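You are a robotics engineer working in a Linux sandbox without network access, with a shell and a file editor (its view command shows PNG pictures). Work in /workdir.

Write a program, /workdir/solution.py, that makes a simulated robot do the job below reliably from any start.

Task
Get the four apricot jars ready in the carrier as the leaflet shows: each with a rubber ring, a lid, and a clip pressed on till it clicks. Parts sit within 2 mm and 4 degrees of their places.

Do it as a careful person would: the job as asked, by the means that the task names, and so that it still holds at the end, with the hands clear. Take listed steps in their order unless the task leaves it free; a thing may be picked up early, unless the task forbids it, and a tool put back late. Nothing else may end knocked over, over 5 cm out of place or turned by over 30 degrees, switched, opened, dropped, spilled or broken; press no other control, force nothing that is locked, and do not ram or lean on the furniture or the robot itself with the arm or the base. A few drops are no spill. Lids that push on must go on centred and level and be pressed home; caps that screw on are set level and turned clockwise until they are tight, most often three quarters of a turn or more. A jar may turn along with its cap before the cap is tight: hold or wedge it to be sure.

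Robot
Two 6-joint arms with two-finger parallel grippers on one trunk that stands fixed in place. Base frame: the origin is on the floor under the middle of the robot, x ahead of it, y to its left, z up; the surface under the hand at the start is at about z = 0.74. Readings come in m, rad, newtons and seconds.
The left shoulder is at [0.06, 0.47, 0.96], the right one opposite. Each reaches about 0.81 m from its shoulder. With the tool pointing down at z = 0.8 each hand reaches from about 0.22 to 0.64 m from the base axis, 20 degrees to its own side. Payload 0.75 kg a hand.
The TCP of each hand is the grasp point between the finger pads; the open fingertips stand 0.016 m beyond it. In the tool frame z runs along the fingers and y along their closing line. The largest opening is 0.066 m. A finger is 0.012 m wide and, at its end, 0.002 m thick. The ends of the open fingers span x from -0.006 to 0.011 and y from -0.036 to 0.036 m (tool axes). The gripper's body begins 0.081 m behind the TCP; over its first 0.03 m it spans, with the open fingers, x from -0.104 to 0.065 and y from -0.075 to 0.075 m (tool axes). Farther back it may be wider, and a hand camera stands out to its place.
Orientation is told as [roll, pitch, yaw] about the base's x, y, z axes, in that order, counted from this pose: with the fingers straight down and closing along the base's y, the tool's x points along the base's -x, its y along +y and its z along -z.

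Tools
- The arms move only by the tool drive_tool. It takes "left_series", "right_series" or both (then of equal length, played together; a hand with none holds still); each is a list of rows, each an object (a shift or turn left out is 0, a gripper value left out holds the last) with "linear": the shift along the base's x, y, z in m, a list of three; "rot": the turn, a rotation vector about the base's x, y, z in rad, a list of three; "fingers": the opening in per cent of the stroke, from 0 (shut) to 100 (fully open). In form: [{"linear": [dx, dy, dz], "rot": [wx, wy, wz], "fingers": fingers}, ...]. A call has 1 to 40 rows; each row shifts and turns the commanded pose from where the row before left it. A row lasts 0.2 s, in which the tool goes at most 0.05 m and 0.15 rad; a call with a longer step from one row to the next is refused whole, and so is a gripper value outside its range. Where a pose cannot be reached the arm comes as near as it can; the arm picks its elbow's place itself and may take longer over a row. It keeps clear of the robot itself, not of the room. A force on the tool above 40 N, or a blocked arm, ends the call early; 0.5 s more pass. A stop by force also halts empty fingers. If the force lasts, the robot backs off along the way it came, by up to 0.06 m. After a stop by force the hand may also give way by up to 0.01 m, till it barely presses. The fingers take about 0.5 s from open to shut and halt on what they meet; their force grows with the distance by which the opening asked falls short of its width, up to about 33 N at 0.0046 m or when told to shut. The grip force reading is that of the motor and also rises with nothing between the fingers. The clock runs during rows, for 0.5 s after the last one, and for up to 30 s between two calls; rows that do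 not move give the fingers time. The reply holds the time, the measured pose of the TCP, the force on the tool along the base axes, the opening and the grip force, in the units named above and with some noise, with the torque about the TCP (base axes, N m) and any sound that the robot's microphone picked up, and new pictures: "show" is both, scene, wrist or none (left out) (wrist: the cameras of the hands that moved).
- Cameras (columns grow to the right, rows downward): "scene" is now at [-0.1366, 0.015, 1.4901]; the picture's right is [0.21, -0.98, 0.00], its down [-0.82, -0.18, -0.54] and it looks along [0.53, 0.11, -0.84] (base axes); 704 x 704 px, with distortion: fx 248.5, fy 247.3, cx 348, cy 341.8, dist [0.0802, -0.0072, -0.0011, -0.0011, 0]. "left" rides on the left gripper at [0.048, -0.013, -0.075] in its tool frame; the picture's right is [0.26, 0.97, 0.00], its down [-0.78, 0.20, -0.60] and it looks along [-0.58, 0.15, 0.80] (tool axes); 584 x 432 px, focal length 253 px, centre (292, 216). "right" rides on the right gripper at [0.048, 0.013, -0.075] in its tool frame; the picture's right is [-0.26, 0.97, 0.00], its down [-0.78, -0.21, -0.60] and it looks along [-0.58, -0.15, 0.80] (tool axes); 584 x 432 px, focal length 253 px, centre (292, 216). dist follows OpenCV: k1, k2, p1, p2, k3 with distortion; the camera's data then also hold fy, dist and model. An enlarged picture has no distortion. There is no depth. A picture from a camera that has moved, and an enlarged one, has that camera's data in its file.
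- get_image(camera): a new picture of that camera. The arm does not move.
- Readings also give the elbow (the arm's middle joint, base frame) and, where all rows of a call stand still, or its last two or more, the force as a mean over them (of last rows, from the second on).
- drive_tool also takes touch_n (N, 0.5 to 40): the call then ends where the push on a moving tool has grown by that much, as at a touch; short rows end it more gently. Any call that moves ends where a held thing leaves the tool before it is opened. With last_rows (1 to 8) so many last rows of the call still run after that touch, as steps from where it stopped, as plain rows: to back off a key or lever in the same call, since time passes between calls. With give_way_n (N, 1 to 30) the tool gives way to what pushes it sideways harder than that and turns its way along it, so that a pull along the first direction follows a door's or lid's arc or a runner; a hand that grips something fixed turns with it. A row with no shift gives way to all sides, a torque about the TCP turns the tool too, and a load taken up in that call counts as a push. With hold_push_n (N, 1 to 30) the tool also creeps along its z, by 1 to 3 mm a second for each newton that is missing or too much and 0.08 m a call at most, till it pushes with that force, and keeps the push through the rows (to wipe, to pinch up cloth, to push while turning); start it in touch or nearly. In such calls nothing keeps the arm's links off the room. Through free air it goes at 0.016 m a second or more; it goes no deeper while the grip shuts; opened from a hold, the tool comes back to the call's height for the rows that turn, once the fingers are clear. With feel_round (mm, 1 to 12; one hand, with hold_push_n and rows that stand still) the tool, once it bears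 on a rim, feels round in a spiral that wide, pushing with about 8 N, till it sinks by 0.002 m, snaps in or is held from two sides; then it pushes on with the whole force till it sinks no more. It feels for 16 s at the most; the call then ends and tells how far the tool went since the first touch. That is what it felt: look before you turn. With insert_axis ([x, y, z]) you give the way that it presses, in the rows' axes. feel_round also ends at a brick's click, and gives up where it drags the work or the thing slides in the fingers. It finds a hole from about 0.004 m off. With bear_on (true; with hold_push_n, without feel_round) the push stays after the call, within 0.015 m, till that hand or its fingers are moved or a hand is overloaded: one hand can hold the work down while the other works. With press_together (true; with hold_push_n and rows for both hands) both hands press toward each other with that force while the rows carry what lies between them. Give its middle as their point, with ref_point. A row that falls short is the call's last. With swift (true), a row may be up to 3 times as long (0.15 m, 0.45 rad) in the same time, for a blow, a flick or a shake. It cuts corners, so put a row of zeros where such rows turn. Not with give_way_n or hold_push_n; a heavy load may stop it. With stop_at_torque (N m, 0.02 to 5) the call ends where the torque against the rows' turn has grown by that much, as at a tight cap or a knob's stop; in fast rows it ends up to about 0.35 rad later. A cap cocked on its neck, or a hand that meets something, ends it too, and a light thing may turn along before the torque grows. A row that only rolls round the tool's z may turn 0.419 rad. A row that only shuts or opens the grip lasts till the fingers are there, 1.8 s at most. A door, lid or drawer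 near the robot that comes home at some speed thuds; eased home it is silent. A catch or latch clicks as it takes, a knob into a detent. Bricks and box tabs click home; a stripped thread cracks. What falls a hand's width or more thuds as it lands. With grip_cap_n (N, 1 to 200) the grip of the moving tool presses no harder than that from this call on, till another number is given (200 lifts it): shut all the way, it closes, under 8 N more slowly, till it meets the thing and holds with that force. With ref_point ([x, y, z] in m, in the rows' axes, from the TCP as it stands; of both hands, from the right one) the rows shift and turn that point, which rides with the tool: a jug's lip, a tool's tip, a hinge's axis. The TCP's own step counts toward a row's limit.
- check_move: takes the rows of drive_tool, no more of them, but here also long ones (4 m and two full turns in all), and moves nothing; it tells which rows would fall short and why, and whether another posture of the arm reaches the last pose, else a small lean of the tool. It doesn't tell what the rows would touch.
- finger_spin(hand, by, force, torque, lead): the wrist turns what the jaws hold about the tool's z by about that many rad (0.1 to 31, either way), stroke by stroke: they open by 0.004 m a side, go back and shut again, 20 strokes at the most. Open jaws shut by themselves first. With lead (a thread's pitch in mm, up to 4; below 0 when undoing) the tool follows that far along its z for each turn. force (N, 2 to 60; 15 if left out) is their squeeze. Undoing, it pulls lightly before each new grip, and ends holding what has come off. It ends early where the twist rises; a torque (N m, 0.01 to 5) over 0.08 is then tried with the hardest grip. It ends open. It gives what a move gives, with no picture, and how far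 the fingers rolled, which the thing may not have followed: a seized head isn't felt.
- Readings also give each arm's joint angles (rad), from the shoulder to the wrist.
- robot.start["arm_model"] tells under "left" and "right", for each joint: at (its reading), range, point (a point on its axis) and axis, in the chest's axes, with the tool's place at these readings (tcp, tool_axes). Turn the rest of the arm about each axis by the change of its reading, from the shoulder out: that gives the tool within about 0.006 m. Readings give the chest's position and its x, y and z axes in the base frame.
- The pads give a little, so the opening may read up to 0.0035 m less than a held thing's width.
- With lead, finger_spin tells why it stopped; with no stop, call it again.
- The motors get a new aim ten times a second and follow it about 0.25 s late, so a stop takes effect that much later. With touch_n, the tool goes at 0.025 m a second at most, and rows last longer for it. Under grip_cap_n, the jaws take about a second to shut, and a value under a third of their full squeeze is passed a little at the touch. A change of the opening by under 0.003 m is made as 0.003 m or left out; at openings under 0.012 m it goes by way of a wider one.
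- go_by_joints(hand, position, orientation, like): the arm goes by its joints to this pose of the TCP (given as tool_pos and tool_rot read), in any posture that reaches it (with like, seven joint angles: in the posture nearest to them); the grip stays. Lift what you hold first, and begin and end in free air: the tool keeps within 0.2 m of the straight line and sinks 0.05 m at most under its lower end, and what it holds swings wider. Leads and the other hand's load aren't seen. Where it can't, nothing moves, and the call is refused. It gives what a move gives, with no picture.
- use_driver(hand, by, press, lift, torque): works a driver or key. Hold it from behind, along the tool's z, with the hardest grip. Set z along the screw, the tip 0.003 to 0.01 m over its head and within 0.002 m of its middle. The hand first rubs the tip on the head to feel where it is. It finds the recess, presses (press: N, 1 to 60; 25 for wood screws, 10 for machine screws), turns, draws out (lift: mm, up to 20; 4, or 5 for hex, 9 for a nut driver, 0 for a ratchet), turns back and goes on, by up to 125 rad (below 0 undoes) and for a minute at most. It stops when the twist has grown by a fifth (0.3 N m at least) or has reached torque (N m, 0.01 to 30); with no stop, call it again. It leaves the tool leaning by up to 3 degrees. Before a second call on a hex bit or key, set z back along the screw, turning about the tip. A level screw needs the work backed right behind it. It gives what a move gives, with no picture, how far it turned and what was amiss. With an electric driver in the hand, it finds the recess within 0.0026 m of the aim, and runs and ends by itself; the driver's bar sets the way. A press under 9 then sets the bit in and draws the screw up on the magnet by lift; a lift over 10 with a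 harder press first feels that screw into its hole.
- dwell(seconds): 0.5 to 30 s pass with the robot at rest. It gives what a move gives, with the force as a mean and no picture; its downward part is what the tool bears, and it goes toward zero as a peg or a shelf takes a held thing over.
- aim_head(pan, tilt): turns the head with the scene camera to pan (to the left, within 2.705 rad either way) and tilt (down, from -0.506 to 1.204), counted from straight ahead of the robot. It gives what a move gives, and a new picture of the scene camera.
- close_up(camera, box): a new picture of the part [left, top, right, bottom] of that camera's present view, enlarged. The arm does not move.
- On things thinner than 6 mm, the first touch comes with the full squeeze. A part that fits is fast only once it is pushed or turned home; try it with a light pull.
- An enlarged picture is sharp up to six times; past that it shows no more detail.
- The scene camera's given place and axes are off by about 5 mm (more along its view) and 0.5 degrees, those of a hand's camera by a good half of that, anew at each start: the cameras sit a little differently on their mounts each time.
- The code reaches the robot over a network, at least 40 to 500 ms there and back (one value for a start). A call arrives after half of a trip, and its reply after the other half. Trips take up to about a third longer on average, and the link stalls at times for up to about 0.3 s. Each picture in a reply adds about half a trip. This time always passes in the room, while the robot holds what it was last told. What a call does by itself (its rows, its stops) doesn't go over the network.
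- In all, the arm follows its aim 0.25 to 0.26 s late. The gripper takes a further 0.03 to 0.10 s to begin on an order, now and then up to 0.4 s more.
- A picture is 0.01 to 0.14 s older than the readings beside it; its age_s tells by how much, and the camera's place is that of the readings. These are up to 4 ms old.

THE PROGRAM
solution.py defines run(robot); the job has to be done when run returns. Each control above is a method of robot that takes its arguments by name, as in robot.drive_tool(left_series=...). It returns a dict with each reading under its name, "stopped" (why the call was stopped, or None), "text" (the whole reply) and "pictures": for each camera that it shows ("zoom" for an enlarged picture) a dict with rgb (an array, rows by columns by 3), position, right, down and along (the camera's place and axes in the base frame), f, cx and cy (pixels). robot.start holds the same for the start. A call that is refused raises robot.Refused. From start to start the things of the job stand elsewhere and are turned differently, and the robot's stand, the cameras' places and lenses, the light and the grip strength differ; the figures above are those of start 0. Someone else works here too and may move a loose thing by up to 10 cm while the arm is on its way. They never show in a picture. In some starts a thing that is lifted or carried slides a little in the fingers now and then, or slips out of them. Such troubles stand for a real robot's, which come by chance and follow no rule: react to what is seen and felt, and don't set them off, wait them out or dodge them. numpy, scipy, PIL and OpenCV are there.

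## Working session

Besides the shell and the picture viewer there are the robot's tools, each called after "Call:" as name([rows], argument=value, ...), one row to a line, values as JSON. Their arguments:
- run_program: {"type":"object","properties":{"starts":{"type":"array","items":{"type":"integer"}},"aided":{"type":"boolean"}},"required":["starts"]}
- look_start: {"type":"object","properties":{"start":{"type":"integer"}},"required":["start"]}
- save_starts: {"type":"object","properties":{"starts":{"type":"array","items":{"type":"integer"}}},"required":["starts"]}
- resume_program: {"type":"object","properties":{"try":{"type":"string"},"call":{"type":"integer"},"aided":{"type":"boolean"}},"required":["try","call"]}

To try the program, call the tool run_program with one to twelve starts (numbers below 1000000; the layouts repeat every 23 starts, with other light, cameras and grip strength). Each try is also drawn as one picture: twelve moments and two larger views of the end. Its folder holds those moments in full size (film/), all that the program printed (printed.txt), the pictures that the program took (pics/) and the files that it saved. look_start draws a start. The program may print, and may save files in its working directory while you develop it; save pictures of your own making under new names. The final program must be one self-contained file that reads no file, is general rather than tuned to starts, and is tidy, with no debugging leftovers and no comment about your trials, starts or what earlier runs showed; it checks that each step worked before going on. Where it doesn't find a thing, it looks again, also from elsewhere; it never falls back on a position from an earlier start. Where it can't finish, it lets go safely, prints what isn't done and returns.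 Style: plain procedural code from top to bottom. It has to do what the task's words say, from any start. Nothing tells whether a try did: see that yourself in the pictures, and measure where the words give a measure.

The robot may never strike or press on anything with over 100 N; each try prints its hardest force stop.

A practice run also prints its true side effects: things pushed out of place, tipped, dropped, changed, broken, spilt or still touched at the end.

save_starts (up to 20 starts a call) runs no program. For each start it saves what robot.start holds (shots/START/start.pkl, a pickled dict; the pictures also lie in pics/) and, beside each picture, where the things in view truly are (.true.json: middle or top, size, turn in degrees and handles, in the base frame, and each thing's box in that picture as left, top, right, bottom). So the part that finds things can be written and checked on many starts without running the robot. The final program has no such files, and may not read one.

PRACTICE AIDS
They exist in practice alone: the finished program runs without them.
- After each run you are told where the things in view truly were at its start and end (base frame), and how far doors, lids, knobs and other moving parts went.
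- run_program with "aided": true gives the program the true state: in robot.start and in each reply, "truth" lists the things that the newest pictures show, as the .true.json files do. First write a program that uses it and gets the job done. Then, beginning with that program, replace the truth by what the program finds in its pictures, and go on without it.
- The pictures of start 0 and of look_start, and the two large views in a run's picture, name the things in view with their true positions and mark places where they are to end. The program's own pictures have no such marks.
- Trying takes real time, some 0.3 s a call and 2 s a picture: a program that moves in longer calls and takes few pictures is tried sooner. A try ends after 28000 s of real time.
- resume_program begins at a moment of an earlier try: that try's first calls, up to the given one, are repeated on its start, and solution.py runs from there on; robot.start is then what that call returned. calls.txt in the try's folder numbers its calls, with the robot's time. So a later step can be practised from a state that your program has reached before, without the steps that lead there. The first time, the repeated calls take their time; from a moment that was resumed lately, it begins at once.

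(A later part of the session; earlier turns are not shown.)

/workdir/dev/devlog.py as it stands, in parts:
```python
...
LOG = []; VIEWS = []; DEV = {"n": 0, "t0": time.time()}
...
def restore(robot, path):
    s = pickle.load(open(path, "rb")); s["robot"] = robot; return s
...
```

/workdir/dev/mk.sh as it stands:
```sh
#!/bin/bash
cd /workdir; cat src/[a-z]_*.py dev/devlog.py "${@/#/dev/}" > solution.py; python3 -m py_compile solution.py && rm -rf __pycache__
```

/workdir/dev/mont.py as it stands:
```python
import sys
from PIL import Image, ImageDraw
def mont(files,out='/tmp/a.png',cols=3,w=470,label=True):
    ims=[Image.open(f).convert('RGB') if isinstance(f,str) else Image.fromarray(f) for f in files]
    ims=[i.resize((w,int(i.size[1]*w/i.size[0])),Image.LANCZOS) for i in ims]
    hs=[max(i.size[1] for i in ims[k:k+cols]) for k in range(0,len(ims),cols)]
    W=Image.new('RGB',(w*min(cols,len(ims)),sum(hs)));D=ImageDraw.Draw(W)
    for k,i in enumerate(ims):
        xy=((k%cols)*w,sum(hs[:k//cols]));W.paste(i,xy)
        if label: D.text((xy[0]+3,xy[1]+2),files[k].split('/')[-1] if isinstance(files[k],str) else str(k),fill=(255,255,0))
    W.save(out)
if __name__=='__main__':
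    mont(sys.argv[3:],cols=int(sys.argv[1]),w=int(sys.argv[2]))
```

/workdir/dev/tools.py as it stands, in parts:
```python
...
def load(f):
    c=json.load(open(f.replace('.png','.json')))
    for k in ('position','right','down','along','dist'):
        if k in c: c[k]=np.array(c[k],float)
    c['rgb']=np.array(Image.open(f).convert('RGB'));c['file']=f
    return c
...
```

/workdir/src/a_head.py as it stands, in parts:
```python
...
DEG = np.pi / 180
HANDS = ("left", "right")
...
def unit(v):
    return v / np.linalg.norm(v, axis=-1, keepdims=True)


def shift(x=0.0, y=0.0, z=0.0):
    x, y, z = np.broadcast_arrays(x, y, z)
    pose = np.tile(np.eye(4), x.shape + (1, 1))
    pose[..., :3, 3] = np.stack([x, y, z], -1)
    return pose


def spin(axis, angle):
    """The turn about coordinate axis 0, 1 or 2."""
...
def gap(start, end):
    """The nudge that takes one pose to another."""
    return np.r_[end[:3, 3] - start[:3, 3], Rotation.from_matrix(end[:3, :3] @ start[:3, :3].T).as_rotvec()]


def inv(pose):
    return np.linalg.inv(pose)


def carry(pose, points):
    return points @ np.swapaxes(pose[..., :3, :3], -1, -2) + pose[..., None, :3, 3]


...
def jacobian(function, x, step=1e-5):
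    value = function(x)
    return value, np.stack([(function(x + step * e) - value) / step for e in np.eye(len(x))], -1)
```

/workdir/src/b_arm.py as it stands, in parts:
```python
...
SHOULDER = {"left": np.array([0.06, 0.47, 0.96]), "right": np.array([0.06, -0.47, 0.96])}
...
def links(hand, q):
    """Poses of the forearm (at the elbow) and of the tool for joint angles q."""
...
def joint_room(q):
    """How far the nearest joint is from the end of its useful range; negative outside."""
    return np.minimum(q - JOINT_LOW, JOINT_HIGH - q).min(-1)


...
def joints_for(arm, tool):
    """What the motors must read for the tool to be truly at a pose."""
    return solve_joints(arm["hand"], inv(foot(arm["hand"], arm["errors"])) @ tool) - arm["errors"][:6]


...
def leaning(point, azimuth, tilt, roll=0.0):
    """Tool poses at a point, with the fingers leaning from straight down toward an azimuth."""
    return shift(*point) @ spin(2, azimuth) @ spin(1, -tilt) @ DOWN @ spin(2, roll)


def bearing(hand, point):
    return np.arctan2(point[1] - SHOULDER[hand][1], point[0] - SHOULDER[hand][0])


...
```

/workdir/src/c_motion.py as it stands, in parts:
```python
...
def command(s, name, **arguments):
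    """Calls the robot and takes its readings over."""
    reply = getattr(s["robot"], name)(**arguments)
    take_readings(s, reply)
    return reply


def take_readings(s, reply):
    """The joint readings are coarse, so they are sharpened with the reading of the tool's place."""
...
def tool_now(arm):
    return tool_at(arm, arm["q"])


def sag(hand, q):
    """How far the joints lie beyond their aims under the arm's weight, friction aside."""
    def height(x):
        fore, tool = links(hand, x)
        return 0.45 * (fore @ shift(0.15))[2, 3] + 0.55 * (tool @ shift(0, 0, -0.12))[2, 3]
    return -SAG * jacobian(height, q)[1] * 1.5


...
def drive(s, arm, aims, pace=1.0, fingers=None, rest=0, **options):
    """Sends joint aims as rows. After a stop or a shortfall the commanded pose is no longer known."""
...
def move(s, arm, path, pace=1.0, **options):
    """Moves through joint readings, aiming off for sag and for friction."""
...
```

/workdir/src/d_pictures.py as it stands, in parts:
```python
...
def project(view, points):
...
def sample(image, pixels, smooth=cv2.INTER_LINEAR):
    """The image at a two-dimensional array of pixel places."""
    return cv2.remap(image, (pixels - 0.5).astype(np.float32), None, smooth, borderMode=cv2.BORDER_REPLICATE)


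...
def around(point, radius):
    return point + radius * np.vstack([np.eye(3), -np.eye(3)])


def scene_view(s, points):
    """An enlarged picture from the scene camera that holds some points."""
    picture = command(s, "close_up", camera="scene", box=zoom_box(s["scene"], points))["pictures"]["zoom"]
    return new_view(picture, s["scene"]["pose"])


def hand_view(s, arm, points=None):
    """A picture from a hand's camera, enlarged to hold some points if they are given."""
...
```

```bash
cd /workdir; cat > dev/lib.py <<'EOF'
import glob, pickle, json, sys, os
exec("".join(open(f).read() for f in sorted(glob.glob('/workdir/src/[a-z]_*.py'))))
np.set_printoptions(precision=4, suppress=True, linewidth=170)
def note(*a): print(*a)
from PIL import Image
sys.path.insert(0,'/workdir/dev')
from mont import mont
def loadpic(f):
    c=json.load(open(f.replace('.png','.json')))
    c['rgb']=np.array(Image.open(f).convert('RGB'))
    return c
EOF
cat > /tmp/s1.py <<'EOF'
exec(open('/workdir/dev/lib.py').read())
R=[]
for run in ('011_start0','011_start19'):
    L=pickle.load(open(f'/workdir/runs/{run}/log.pkl','rb'))
    prev={}
    for d in L:
        for h in HANDS:
            if d['call']=='drive_tool' and h+'_series' in d['kw']:
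                if h in prev: R.append((run,h,d['aim'][h],d['q'][h],prev[h], d[h+'_wrist_force']))
            prev[h]=d['q'][h]
print(len(R))
for r in R[:20]: print(r[1][0], r[3], (r[3]-r[2])*1000, np.sign(r[3]-r[4]), r[5])
def feats(h,q):
    def H(x):
        fore,tool=links(h,x)
        up=shift(*SHOULDER[h])@spin(2,x[0])@spin(1,x[1])
        return np.array([(up@shift(0,0,0.2))[2,3],(fore@shift(0.15))[2,3],(tool@shift(0,0,-0.12))[2,3],(tool@shift(0.05,0,-0.12))[2,3]-(tool@shift(0,0,-0.12))[2,3]])
    return -jacobian(H,q)[1]
for run in ('011_start0','011_start19'):
  for h in HANDS:
    print(run,h)
    for j in range(6):
        rr=[r for r in R if r[0]==run and r[1]==h and abs(r[3][j]-r[4][j])>0.03]
        F=np.array([feats(r[1],r[3])[:,j] for r in rr]); g=0.45*F[:,1]+0.55*F[:,2]
        A=np.c_[g,[-np.sign(r[3][j]-r[4][j]) for r in rr]]
        y=np.array([(r[3]-r[2])[j] for r in rr])
        c=np.linalg.lstsq(A,y,rcond=1e-4)[0]
        print(j,len(rr),c,'rms %.1f'%((y-A@c).std()*1000))
EOF
python3 /tmp/s1.py
```

```text
64
l [ 0.2903 -0.6068  2.0435  0.0033  1.5405 -0.005 ] [-2.6968 10.4829 -1.2465 -1.1683  4.7432  1.9018] [ 1. -1.  1.  1. -1.  1.] [2.0, 0.0, 2.7]
r [-0.2907 -0.6062  2.0408 -0.0017  1.5428  0.009 ] [ 2.2921 11.0582 -3.9664 -1.2795  7.0595  2.0982] [-1. -1.  1.  1. -1. -1.] [2.7, -0.3, 3.6]
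l [-1.0117  0.9686  0.5673  0.5181  1.6427 -2.69  ] [-3.1078  0.7066 29.5747 -8.1416 -8.9268 -0.9743] [-1.  1. -1.  1.  1. -1.] [-6.9, 11.7, -1.6]
l [-0.1118  0.3935  1.5727 -0.569   1.061  -2.676 ] [-2.5165 28.8177  1.5244  9.185   3.3105 -1.1832] [ 1. -1.  1. -1. -1.  1.] [9.2, -0.8, -1.2]
l [-0.7883  0.1747  1.9124  0.5253  0.7139 -2.646 ] [  1.916    0.5288  -0.0323 -14.5816   4.4576   6.6479] [-1. -1.  1.  1. -1.  1.] [1.2, -0.5, 2.5]
l [-0.6627  0.5123  1.2303  0.0051  1.1345 -2.632 ] [-2.2186  3.1939 19.2127  3.2265 -0.7185  1.4565] [ 1.  1. -1. -1.  1.  1.] [-6.6, 5.2, -1.2]
l [-0.3286  0.8915  0.6612 -0.5202  1.6046 -2.054 ] [ 2.6235  7.5701 13.8036  6.6207 -1.9374 -2.6495] [ 1.  1. -1. -1.  1.  1.] [-12.5, 4.1, -1.8]
l [-0.5159  0.2459  1.7769 -0.4287  0.7028 -1.246 ] [ 1.8851 28.8273  0.0112 -1.3427  6.0159  3.3329] [-1. -1.  1.  1. -1.  1.] [6.6, -3.2, -0.7]
l [-0.1469  0.0577  2.2679 -1.2442  0.5498 -0.817 ] [-3.1047 -0.8042  4.4185  1.514   0.4614 -2.0597] [ 1. -1.  1. -1. -1.  1.] [-0.4, 0.2, 1.5]
l [-0.5097  0.4538  1.3133 -0.0019  1.3735 -0.017 ] [ 2.1952  5.5901 14.6051 -4.8947  0.7328 -1.4104] [-1.  1. -1.  1.  1.  1.] [-6.4, 4.4, -0.8]
l [-1.0839  0.9392  0.5934  0.5239  1.6214  0.503 ] [-2.6194  6.1077 15.8691 -3.3693  0.7761  0.0783] [-1.  1. -1.  1.  1.  1.] [-6.2, 12.9, -0.9]
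l [-0.8712  0.0839  2.2223  1.2229  0.579   1.857 ] [ -1.4298  21.6356   3.7415   6.8015  -1.249  -14.8726] [ 1. -1.  1.  1. -1.  1.] [3.3, -4.6, -3.1]
l [-1.1787  0.6634  1.2696  0.8567  1.1032  2.026 ] [ -3.8543  -0.4814  31.5345   4.3928 -11.2414 -11.0826] [-1.  1. -1. -1.  1.  1.] [-4.1, 8.4, 0.7]
l [-0.3857  0.0361  2.1012 -0.1129  0.4713  2.286 ] [ 1.8043 20.1192  6.2145 -0.9937 -0.5004  5.2303] [ 1. -1.  1. -1. -1.  1.] [5.9, -1.9, -0.7]
l [-0.5992  0.4825  1.2903 -0.0121  1.103   2.674 ] [ 1.367   1.2524 23.8947 -0.8853 -5.5963 -0.6388] [-1.  1. -1.  1.  1.  1.] [-6.8, 3.7, -2.1]
l [-0.6338  0.9251  0.5011  0.246   1.8061  2.782 ] [ 1.6283  5.9832 20.2967 -4.6084 -5.7483 -5.2037] [-1.  1. -1.  1.  1.  1.] [-10.1, 6.4, -2.0]
l [ 0.2918 -0.6055  2.0407 -0.0012  1.543  -0.003 ] [-1.2293 11.7719 -4.0613  0.2792  7.2346  9.9018] [ 1. -1.  1. -1. -1. -1.] [3.0, 0.1, 3.0]
r [ 0.8989  0.4261  1.4854 -0.403   0.8262 -2.841 ] [1.6091 9.8067 9.0399 1.566  8.767  2.6625] [ 1.  1. -1. -1. -1. -1.] [-4.6, -5.4, 0.7]
r [ 0.5898  0.6828  0.9513  0.1429  1.2808 -2.684 ] [-0.6568  6.7962 15.0652 -5.3483 -1.9518 -1.6979] [-1.  1. -1.  1.  1.  1.] [-9.7, -6.5, -3.3]
r [ 0.2759  0.2366  1.8515  0.538   0.7155 -2.658 ] [-2.2937 30.228  -4.0252 -6.0468  7.6571  3.3754] [-1. -1.  1.  1. -1.  1.] [5.6, 1.7, -2.3]
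011_start0 left
0 16 [0.     0.0005] rms 2.2
1 16 [0.0262 0.0084] rms 7.4
2 16 [0.0492 0.0096] rms 5.2
3 15 [0.0697 0.0032] rms 4.7
4 16 [0.0652 0.0034] rms 3.5
5 14 [0.     0.0021] rms 6.0
011_start0 right
0 15 [0.     0.0002] rms 2.1
1 16 [0.0316 0.0088] rms 7.2
2 16 [0.0327 0.0085] rms 4.1
3 15 [0.2172 0.0021] rms 2.6
4 16 [0.0965 0.0041] rms 3.4
5 14 [0.     0.0017] rms 4.0
011_start19 left
0 15 [ 0.     -0.0004] rms 2.3
1 16 [0.0362 0.0075] rms 9.7
2 16 [0.0213 0.0046] rms 10.6
3 12 [-0.012   0.0055] rms 2.9
4 15 [0.3004 0.0021] rms 6.6
5 15 [0.     0.0021] rms 4.4
011_start19 right
0 16 [ 0.     -0.0004] rms 3.1
1 16 [0.0261 0.012 ] rms 11.7
2 16 [0.0655 0.0113] rms 14.0
3 15 [0.0358 0.0029] rms 3.7
4 15 [-0.2738  0.0045] rms 7.6
5 15 [0.     0.0024] rms 5.2
```

```bash
cd /workdir; cat runs/011_start0/calls.txt | sed -n '1,14p;64,70p' | cut -c1-200; python3 - <<'EOF'
import pickle
L=pickle.load(open('/workdir/runs/011_start0/log.pkl','rb'))
print(L[11]['text'])
print(L[11].keys())
print([round(d.get('time_s',0),1) for d in L])
EOF
```

```text
1 0.8 s go_by_joints
2 4.4 s drive_tool
3 5.2 s go_by_joints
4 8.0 s drive_tool
5 9.2 s aim_head
6 9.4 s close_up
7 10.2 s close_up
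8 10.4 s close_up
9 10.5 s close_up
10 15.5 s drive_tool
11 15.5 s get_image
12 19.4 s drive_tool
13 19.5 s get_image
14 23.2 s drive_tool
64 113.6 s get_image
65 117.2 s drive_tool
66 117.3 s get_image
67 122.9 s drive_tool
time_s: 19.4
left_tool_pos: [0.5268, 0.3231, 0.9257]
left_tool_rot: [0.456, 0.263, 2.882]
left_wrist_force: [9.2, -0.8, -1.2]
left_mean force: [8.54, -0.94, -0.95]
left_ft_torque: [0.01, 0.13, -0.11]
left_opening: 0.0659
left_finger_force: 0.1
left_joint angles: [0.112, 0.394, 0.0, 1.573, 0.569, 1.061, 2.676]
left_elbow: [0.2291, 0.4511, 1.2139]
right_tool_pos: [0.2581, -0.5298, 1.0827]
right_tool_rot: [0.001, -0.164, -0.3]
right_wrist_force: [2.5, 0.5, 1.0]
right_mean force: [1.73, -0.59, 1.36]
right_ft_torque: [-0.03, 0.1, 0.02]
right_opening: 0.0659
right_finger_force: 0.0
right_joint angles: [-0.293, -0.609, 0.0, 2.046, 0.0, 1.541, 0.007]
right_elbow: [-0.0579, -0.4351, 1.24]
left joints allow a turn about the tool's z of: [5.585, -0.349]
chest position: [-0.0, -0.0001, 0.96]
chest axes: [[1.0, 0.0, 0.0], [0.0, 1.0, 0.0], [0.0, 0.0, 1.0]]
head pan, tilt: [-0.023, 0.829]
dict_keys(['stopped', 'text', 'time_s', 'left_tool_pos', 'left_tool_rot', 'left_wrist_force', 'left_mean force', 'left_ft_torque', 'left_opening', 'left_finger_force', 'left_joint angles', 'left_elbow', 'right_tool_pos', 'right_tool_rot', 'right_wrist_force', 'right_mean force', 'right_ft_torque', 'right_opening', 'right_finger_force', 'right_joint angles', 'right_elbow', "left joints allow a turn about the tool's z of", 'chest position', 'chest axes', 'head pan, tilt', 'truth', 'call', 'kw', 'n', 'aim', 'q', 'load', 'npics', 'lost'])
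[0.8, 4.4, 5.2, 8.0, 9.2, 0, 0, 0, 0, 15.5, 0, 19.4, 0, 23.2, 0, 25.5, 0, 27.9, 0, 30.9, 0, 33.7, 0, 38.7, 0, 41.9, 0, 46.5, 0, 49.5, 0, 52.9, 0, 55.5, 0, 57.9, 0, 64.8, 71.8, 0, 74.6, 0, 77.2, 0, 80.7, 0, 84.1, 0, 90.3, 0, 93.3, 0, 96.1, 0, 100.3, 0, 104.3, 0, 107.9, 0, 110.3, 0, 113.5, 0, 117.2, 0, 122.9]
```

```bash
cd /workdir; cat > dev/x2.py <<'EOF'
def experiment(robot):
    s = restore(robot, "/workdir/runs/011_start0/state_67.pkl")
    take_readings(s, robot.start)
    arm = s["left"]
    # finger pictures
    eye = s["scene"]["pose"][:3, 3]
    p = np.array([0.33, 0.16, 1.02]); ray = unit(p - eye)
    z = unit(np.cross(ray, Z)); 
    for k, (x, op) in enumerate(((ray, 0.066), (ray, 0.0), (np.cross(z, ray), 0.066), (-np.cross(z, ray), 0.066))):
        T = shift(*p); T[:3, :3] = np.c_[x, np.cross(z, x), z]
        q = joints_for(arm, T); print(k, q, joint_room(q))
        if joint_room(q) < 0: continue
        move(s, arm, [q], fingers=op, rest=5)
        T = tool_now(arm)
        for pts in (around(carry(T, np.array([[0,0,-0.03]]))[0], 0.02), around(carry(T, np.array([[0,0,-0.1]]))[0], 0.17)):
            v = scene_view(s, pts); v["tool"] = T; v["opening"] = arm["opening"]
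        hand_view(s, arm)
    p = carry(s["board"], np.array([[0.045, 0.045, 0.2]]))[0]
    q0 = joints_for(arm, leaning(p, bearing("left", p), 25 * DEG, 0.3))
    move(s, arm, [q0], fingers=0.066, rest=5)
    base = q0 - sag("left", q0)
    wave = np.r_[np.arange(0, 30, 3), np.arange(30, -30, -3), np.arange(-30, 31, 3)] * 1e-3
    for w in wave:
        drive(s, arm, [base + w], rest=1)
        print("W %.0f" % (w * 1000), np.round((arm["q"] - q0) * 1000, 1), LOG[-1]["time_s"], LOG[-1]["left_wrist_force"])
    for k in range(8):
        command(s, "dwell", seconds=[1,1,2,4,8,16,30,30][k])
        print("D", np.round((arm["q"] - q0) * 1000, 1), LOG[-1]["time_s"], LOG[-1]["left_wrist_force"])
    drive(s, arm, [base - 0.03], rest=1)
    for k in range(8):
        command(s, "dwell", seconds=[1,1,2,4,8,16,30,30][k])
        print("D", np.round((arm["q"] - q0) * 1000, 1), LOG[-1]["time_s"], LOG[-1]["left_wrist_force"])
    print(sag("left", q0))
EOF
bash dev/mk.sh x2.py
```

```text
(no output)
```

Call:
resume_program(try="011_start0", call=67, aided=true)

```text
start 0: the program ran to its end; ended at 395 s after 85 calls; force stops 0; side effects: none; picture: runs/012_start0/film.png
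truly, at the start (base frame, m): jar carrier middle [0.54, 0.025, 0.764], turned -90.0 degrees; apricot jar middle [0.615, 0.225, 0.798], turned -90.0 degrees; rubber ring middle [0.645, -0.14, 0.761], turned -90.0 degrees; tin lid middle [0.694, -0.31, 0.752], turned 29.0 degrees; apricot jar middle [0.622, 0.484, 0.768], turned -4.0 degrees; rubber ring middle [0.645, -0.215, 0.761], turned -90.0 degrees; tin lid middle [0.573, -0.305, 0.754], turned -90.0 degrees; apricot jar middle [0.525, 0.225, 0.798], turned -90.0 degrees; rubber ring middle [0.573, -0.14, 0.761], turned -90.0 degrees; tin lid middle [0.497, -0.305, 0.754], turned -90.0 degrees; apricot jar middle [0.521, 0.347, 0.798], turned -167.0 degrees; rubber ring middle [0.573, -0.215, 0.761], turned -90.0 degrees; tin lid middle [0.497, -0.225, 0.754], turned -90.0 degrees; spring clip middle [0.42, 0.176, 0.753], turned -91.0 degrees; spring clip middle [0.455, 0.26, 0.767], turned -90.0 degrees; spring clip middle [0.439, 0.385, 0.755], turned -113.0 degrees
truly, at the end (base frame, m): jar carrier middle [0.54, 0.025, 0.764], turned -90.0 degrees; apricot jar middle [0.615, 0.225, 0.798], turned -90.0 degrees; rubber ring middle [0.645, -0.14, 0.761], turned -90.0 degrees; tin lid middle [0.694, -0.31, 0.752], turned 29.0 degrees; apricot jar middle [0.622, 0.484, 0.768], turned -4.0 degrees; rubber ring middle [0.645, -0.215, 0.761], turned -90.0 degrees; tin lid middle [0.573, -0.305, 0.754], turned -90.0 degrees; apricot jar middle [0.525, 0.225, 0.798], turned -90.0 degrees; rubber ring middle [0.573, -0.14, 0.761], turned -90.0 degrees; tin lid middle [0.497, -0.305, 0.754], turned -90.0 degrees; apricot jar middle [0.521, 0.347, 0.798], turned -167.0 degrees; rubber ring middle [0.573,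 -0.215, 0.761], turned -90.0 degrees; tin lid middle [0.497, -0.225, 0.754], turned -90.0 degrees; spring clip middle [0.42, 0.176, 0.753], turned -91.0 degrees; spring clip middle [0.455, 0.26, 0.767], turned -90.0 degrees; spring clip middle [0.439, 0.385, 0.755], turned -113.0 degrees
7.0, -4.4, 0.1]
W -27 [-25.4 -14.8 -47.2 -23.7 -13.9 -29.1] 179.4 [13.6, -10.1, 1.4]
W -30 [-30.4 -16.7 -53.9 -23.7 -13.7 -35.1] 180.4 [12.8, -9.0, 1.3]
W -27 [-29.1 -22.1 -44.  -23.7 -12.9 -33.1] 181.3 [-1.7, 2.2, -2.6]
W -24 [-26.4 -21.5 -28.  -23.4 -19.  -26.1] 182.3 [-1.0, 0.0, -3.6]
W -21 [-24.  -23.6 -47.1 -20.9  -2.9 -24.1] 183.3 [-7.3, 6.5, -3.0]
W -18 [-20.5 -21.8 -31.5 -18.8 -10.3 -17.1] 184.3 [8.7, -7.3, 1.9]
W -15 [-16.1 -21.   -8.9 -16.7 -19.2 -14.1] 185.3 [1.4, -0.8, -2.3]
W -12 [-12.2 -21.6 -22.2 -15.   -5.1 -10.1] 186.4 [1.8, -0.7, 0.6]
W -9 [-10.  -20.5 -17.7 -11.6  -8.2  -7.1] 187.4 [7.4, -6.0, 2.3]
W -6 [ -7.3 -21.9 -22.6  -7.4   5.5  -3.1] 188.4 [-9.1, 7.8, -3.1]
W -3 [ -4.3 -18.3 -19.6  -4.7  10.2  -1.1] 189.4 [-9.7, 7.9, -2.2]
W 0 [  1.2 -15.5 -22.   -4.6  10.5   3.9] 190.4 [-0.8, 0.9, 2.2]
W 3 [  1.9  -0.8 -36.7  -2.3  26.3   5.9] 191.4 [5.4, -3.8, 2.0]
W 6 [  3.4   0.7 -26.5   7.5  23.    5.9] 192.4 [4.9, -3.2, 2.3]
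W 9 [ 7.5  1.9  1.8  7.3  9.3 10.9] 193.3 [8.8, -6.9, 2.4]
W 12 [ 11.5   0.3 -10.3   7.5  27.4  15.9] 194.3 [-10.5, 6.6, -3.4]
W 15 [12.1  0.7 -0.4 18.7 28.1 13.9] 195.3 [-11.1, 7.4, -2.0]
W 18 [14.6  2.4 -3.3 18.3 29.8 17.9] 196.3 [2.8, -3.0, 2.6]
W 21 [17.5  9.  -5.4 21.5 39.  17.9] 197.3 [-6.2, 4.4, -1.1]
W 24 [22.1 10.8 15.8 21.4 27.3 24.9] 198.3 [-0.9, -0.3, -1.0]
W 27 [27.  10.8 17.8 21.4 27.3 27.9] 199.5 [1.9, -0.8, 1.4]
W 30 [27.9 11.7 15.5 28.6 38.3 31.9] 200.5 [-1.3, 1.3, 0.8]
D [28.  12.4 15.  28.7 38.6 31.9] 202.1 [-1.8, 1.6, 0.7]
D [28.4 12.7 15.2 28.2 38.6 31.9] 203.7 [-1.7, 1.4, 0.2]
D [28.4 13.3 15.3 28.2 38.3 31.9] 206.2 [-2.3, 0.2, 0.0]
D [28.7 14.1 15.6 28.3 38.3 31.9] 210.8 [-1.9, 0.5, 0.1]
D [28.9 14.5 17.5 30.4 36.4 31.9] 219.4 [-0.9, 1.3, 1.0]
D [29.6 16.3 17.3 30.6 36.3 31.9] 236.0 [-1.0, 0.2, 0.7]
D [30.3 18.1 17.5 30.2 36.7 31.9] 266.6 [0.3, 1.0, 0.3]
D [30.4 18.7 17.7 30.2 36.5 31.9] 297.1 [0.6, -0.3, 0.3]
D [-33.6 -17.9 -46.9 -25.5 -15.2 -33.1] 299.9 [1.1, -0.3, -2.6]
D [-33.  -18.8 -47.7 -25.3 -14.7 -33.1] 301.5 [0.8, -0.5, -3.8]
D [-33.5 -20.2 -48.6 -25.5 -14.2 -33.1] 304.1 [1.3, -0.3, -2.7]
D [-32.8 -22.3 -50.7 -25.9 -14.4 -33.1] 308.8 [2.1, -2.1, -1.6]
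D [-32.8 -25.5 -51.9 -25.8 -13.8 -33.1] 317.4 [1.8, -2.2, 0.0]
D [-32.  -28.1 -59.3 -25.6 -10.5 -33.1] 334.0 [0.5, 0.1, -1.6]
D [-31.6 -30.8 -61.5 -25.5  -8.4 -33.1] 364.6 [-0.2, 0.2, 0.1]
D [-31.1 -31.  -62.7 -25.9  -8.5 -33.1] 395.1 [0.3, -0.5, -0.5]
[-0.      0.0354  0.0075  0.      0.0006 -0.    ]
calls 85 pictures 12 real 244 s cpu 1 s
```

```bash
cd /workdir; head -42 runs/012_start0/printed.txt; ls runs/012_start0/pics/*.png; python3 dev/mont.py 3 500 $(ls runs/012_start0/pics/*.png | grep -v 000_)
```

```text
0 [-0.5475 -0.0169  2.5178 -2.4066  1.0801 -2.8227] 0.12733959611644474
1 [-0.5475 -0.0169  2.5178 -2.4066  1.0801 -2.8227] 0.12733959611644474
2 [-0.5475 -0.0169  2.5178 -2.4066  1.0801 -1.2519] 0.232177688094946
3 [-0.5475 -0.0169  2.5178 -2.4066  1.0801  1.8897] 0.232177688094946
W 0 [  1.1  -2.8 -38.4   0.4  26.7  -3.1] 150.4 [0.6, 0.3, 1.8]
W 3 [  1.3  -1.2 -15.4   0.5  11.   -1.1] 151.4 [0.3, -1.3, -0.5]
W 6 [2.1 0.2 6.3 7.1 7.  1.9] 152.4 [-4.6, 3.5, -3.5]
W 9 [ 8.3  0.5 -3.9  7.5 17.5  6.9] 153.4 [1.0, -0.4, -0.1]
W 12 [ 8.2  0.9  1.4 11.5 12.7 10.9] 154.4 [5.4, -3.8, 1.8]
W 15 [13.6  0.5  8.6 13.5 20.2 13.9] 155.4 [-6.5, 4.4, -1.4]
W 18 [15.8  0.6  8.6 13.6 25.2 17.9] 156.4 [-9.9, 7.0, -2.9]
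W 21 [16.9  6.2  3.4 23.4 33.5 17.9] 157.4 [-10.9, 8.4, -2.5]
W 24 [22.4  6.8 17.5 23.5 27.8 24.9] 158.5 [-8.4, 7.4, -1.9]
W 27 [26.7 11.4 26.4 23.3 24.3 29.9] 159.5 [7.3, -6.2, 1.3]
W 30 [29.5 12.1 19.  23.5 31.7 31.9] 160.5 [4.5, -3.3, 2.4]
W 27 [29.2 20.6 -7.3 25.5 53.7 31.9] 161.5 [-10.5, 8.4, -2.4]
W 24 [26.  20.7 -3.5 25.7 42.  27.9] 162.4 [-0.3, 0.3, -0.3]
W 21 [ 24.8  19.7 -14.7  23.3  47.7  24.9] 163.4 [-9.9, 6.6, -2.6]
W 18 [ 20.5  20.2 -20.   20.5  45.   20.9] 164.4 [-9.9, 5.7, -1.9]
W 15 [ 17.9  19.9 -21.2  16.3  44.3  17.9] 165.4 [-6.2, 5.4, -2.0]
W 12 [ 15.1  20.4 -10.8  11.4  26.2  13.9] 166.4 [-0.3, 0.3, -2.7]
W 9 [10.9 14.4  6.3 11.4  8.2 10.9] 167.4 [6.3, -4.8, -1.4]
W 6 [ 7.2 11.6  2.5 11.2  7.7  5.9] 168.4 [13.6, -10.9, 1.3]
W 3 [  4.6   9.7 -14.5   7.6  12.3   1.9] 169.4 [13.0, -8.3, 1.3]
W 0 [  2.2   8.2 -12.5   4.2  12.   -3.1] 170.4 [5.0, -4.0, -1.7]
W -3 [ -1.2   7.9 -33.   -0.7  17.8  -3.1] 171.3 [7.6, -5.6, 1.6]
W -6 [ -3.   -0.4 -11.7  -2.6  -4.6  -5.1] 172.3 [14.2, -10.4, 2.1]
W -9 [ -5.7  -4.8 -45.3  -4.5  19.8 -10.1] 173.3 [-6.2, 6.0, -2.1]
W -12 [ -9.   -3.1 -31.  -11.3  -0.5 -10.1] 174.4 [12.7, -8.7, 1.8]
W -15 [-14.9  -5.8 -26.7 -11.6  -3.7 -14.1] 175.4 [6.2, -3.6, -1.5]
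W -18 [-15.2  -7.5 -29.1 -16.7  -8.  -15.1] 176.4 [9.0, -6.9, -1.1]
W -21 [-18.2  -8.6 -35.6 -20.7  -7.  -19.1] 177.4 [6.8, -5.1, -0.5]
W -24 [-21.6  -9.7 -47.7 -23.5  -5.6 -24.1] 178.4 [7.0, -4.4, 0.1]
W -27 [-25.4 -14.8 -47.2 -23.7 -13.9 -29.1] 179.4 [13.6, -10.1, 1.4]
W -30 [-30.4 -16.7 -53.9 -23.7 -13.7 -35.1] 180.4 [12.8, -9.0, 1.3]
W -27 [-29.1 -22.1 -44.  -23.7 -12.9 -33.1] 181.3 [-1.7, 2.2, -2.6]
W -24 [-26.4 -21.5 -28.  -23.4 -19.  -26.1] 182.3 [-1.0, 0.0, -3.6]
W -21 [-24.  -23.6 -47.1 -20.9  -2.9 -24.1] 183.3 [-7.3, 6.5, -3.0]
W -18 [-20.5 -21.8 -31.5 -18.8 -10.3 -17.1] 184.3 [8.7, -7.3, 1.9]
W -15 [-16.1 -21.   -8.9 -16.7 -19.2 -14.1] 185.3 [1.4, -0.8, -2.3]
W -12 [-12.2 -21.6 -22.2 -15.   -5.1 -10.1] 186.4 [1.8, -0.7, 0.6]
W -9 [-10.  -20.5 -17.7 -11.6  -8.2  -7.1] 187.4 [7.4, -6.0, 2.3]
runs/012_start0/pics/089_zoom.png
runs/012_start0/pics/090_zoom.png
runs/012_start0/pics/091_left.png
runs/012_start0/pics/093_zoom.png
runs/012_start0/pics/094_zoom.png
runs/012_start0/pics/095_left.png
runs/012_start0/pics/097_zoom.png
runs/012_start0/pics/098_zoom.png
runs/012_start0/pics/099_left.png
runs/012_start0/pics/102_zoom.png
runs/012_start0/pics/103_zoom.png
runs/012_start0/pics/104_left.png
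```

View /tmp/a.png

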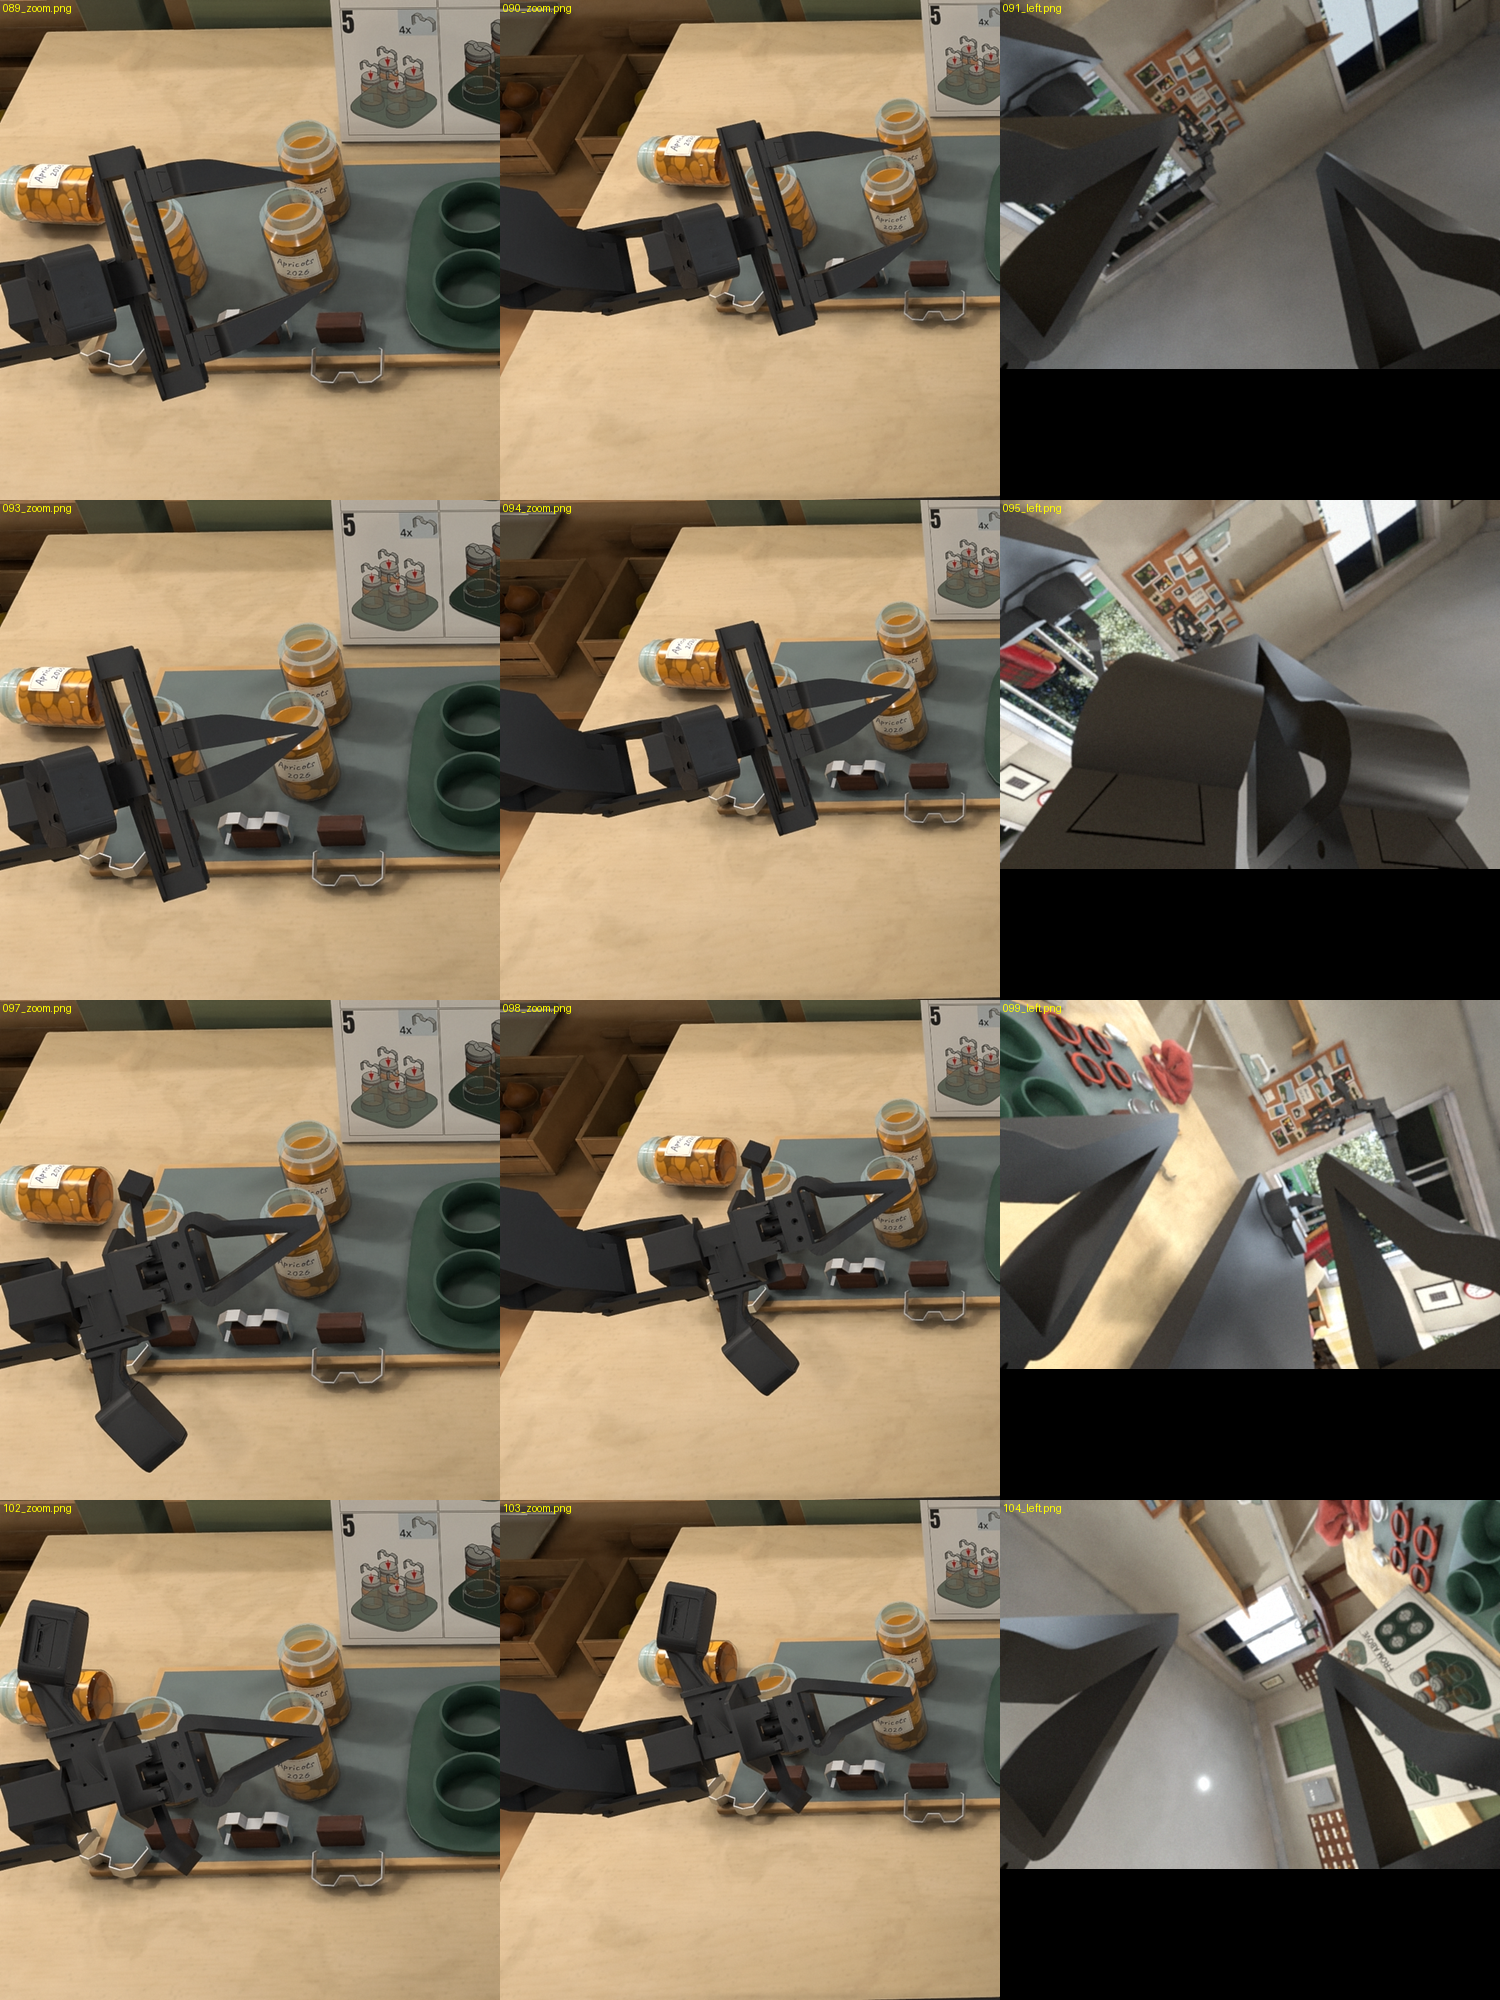

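```bash
cd /workdir; cat > dev/x2.py <<'EOF'
def experiment(robot):
    s = restore(robot, "/workdir/runs/011_start0/state_67.pkl")
    take_readings(s, robot.start)
    arm = s["left"]
    p = carry(s["board"], np.array([[-0.045, 0.045, 0.13]]))[0]
    az = bearing("left", p)
    T0 = leaning(p, az, 25 * DEG, 0.3)
    q0 = joints_for(arm, T0); print(q0)
    move(s, arm, [q0], fingers=0.066, rest=5)
    base = q0 - sag("left", q0)
    def show(tag):
        g = gap(T0, tool_now(arm)); R = spin(2, -az)[:3, :3]
        print(tag, np.round((arm["q"] - q0) * 1000, 1), np.round(R @ g[:3] * 1000, 2), np.round(R @ g[3:] * 1000, 1), LOG[-1]["time_s"])
    show("arrive")
    drive(s, arm, [base], rest=1); show("centre")
    for k in range(10):
        command(s, "drive_tool", left_series=[{"linear": [0, 0, 0]}]); show("zero")
    for k in range(5):
        command(s, "drive_tool", left_series=[{"fingers": 100}] * 3); show("fing")
    t = spin(2, az)[:3, 1]
    for k in range(16):
        command(s, "drive_tool", left_series=[{"linear": (t * 0.0003).tolist()}]); show("tan %.1f" % (0.3 * k + 0.3))
    t = spin(2, az)[:3, 0]
    for k in range(16):
        command(s, "drive_tool", left_series=[{"linear": (t * 0.0005).tolist()}]); show("rad %.1f" % (0.5 * k + 0.5))
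    for k in range(16):
        command(s, "drive_tool", left_series=[{"linear": [0, 0, -0.002]}]); show("down %.1f" % (2 * k + 2))
EOF
bash dev/mk.sh x2.py
cat > /tmp/s2.py <<'EOF'
exec(open('/workdir/dev/lib.py').read())
V=pickle.load(open('/workdir/runs/012_start0/views.pkl','rb'))
F=sorted(f for f in glob.glob('/workdir/runs/012_start0/pics/*.png') if '000_' not in f)
outs=[]
for k,(fr,off) in {0:('yz',0),3:('yz',0),7:('xz',-0.04),10:('xz',0.04)}.items():
    v=V[k]; v['image']=np.array(Image.open(F[k]).convert('RGB')).astype(np.float32)
    T=v['tool']; print(v['opening'])
    eye=(inv(T)@v['pose'])[:3,3]; print(eye)
    if fr=='xz': off=np.sign(eye[1])*0.034
    a,z=np.meshgrid(np.arange(-0.09 if fr=='yz' else -0.14,0.09 if fr=='yz' else 0.14,0.00025),np.arange(-0.2,0.03,0.00025),indexing='ij')
    P=np.stack([0*a,a,z],-1) if fr=='yz' else np.stack([a,0*a+off,z],-1)
    im=sample(v['image'],project(v,carry(T,P)))
    im=np.ascontiguousarray((255*(im/255)**0.6).clip(0,255).astype(np.uint8))
    for g in np.arange(-0.2,0.031,0.01):
        x=int(round((g+0.2)/0.00025)); cv2.line(im,(x,0),(x,im.shape[0]),(0,255,255) if round(g*1000)%50==0 else (0,130,130),1); cv2.putText(im,'%d'%round(g*1000),(x+1,12),0,.35,(255,255,0))
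    a0=a[0,0]
    for g in np.arange(a0,-a0,0.01):
        y=int(round((g-a0)/0.00025)); cv2.line(im,(0,y),(im.shape[1],y),(0,255,255) if round(g*1000)%50==0 else (0,130,130),1); cv2.putText(im,'%d'%round(g*1000),(2,y-2),0,.35,(255,255,0))
    outs.append(im)
mont(outs,cols=2,w=920)
EOF
python3 /tmp/s2.py
```

```text
0.0659
[-0.6839  0.0018 -0.0002]
0.0
[-0.681   0.0055 -0.0001]
0.0659
[0.0042 0.6835 0.0026]
0.0659
[-0.0002 -0.681  -0.0006]
```

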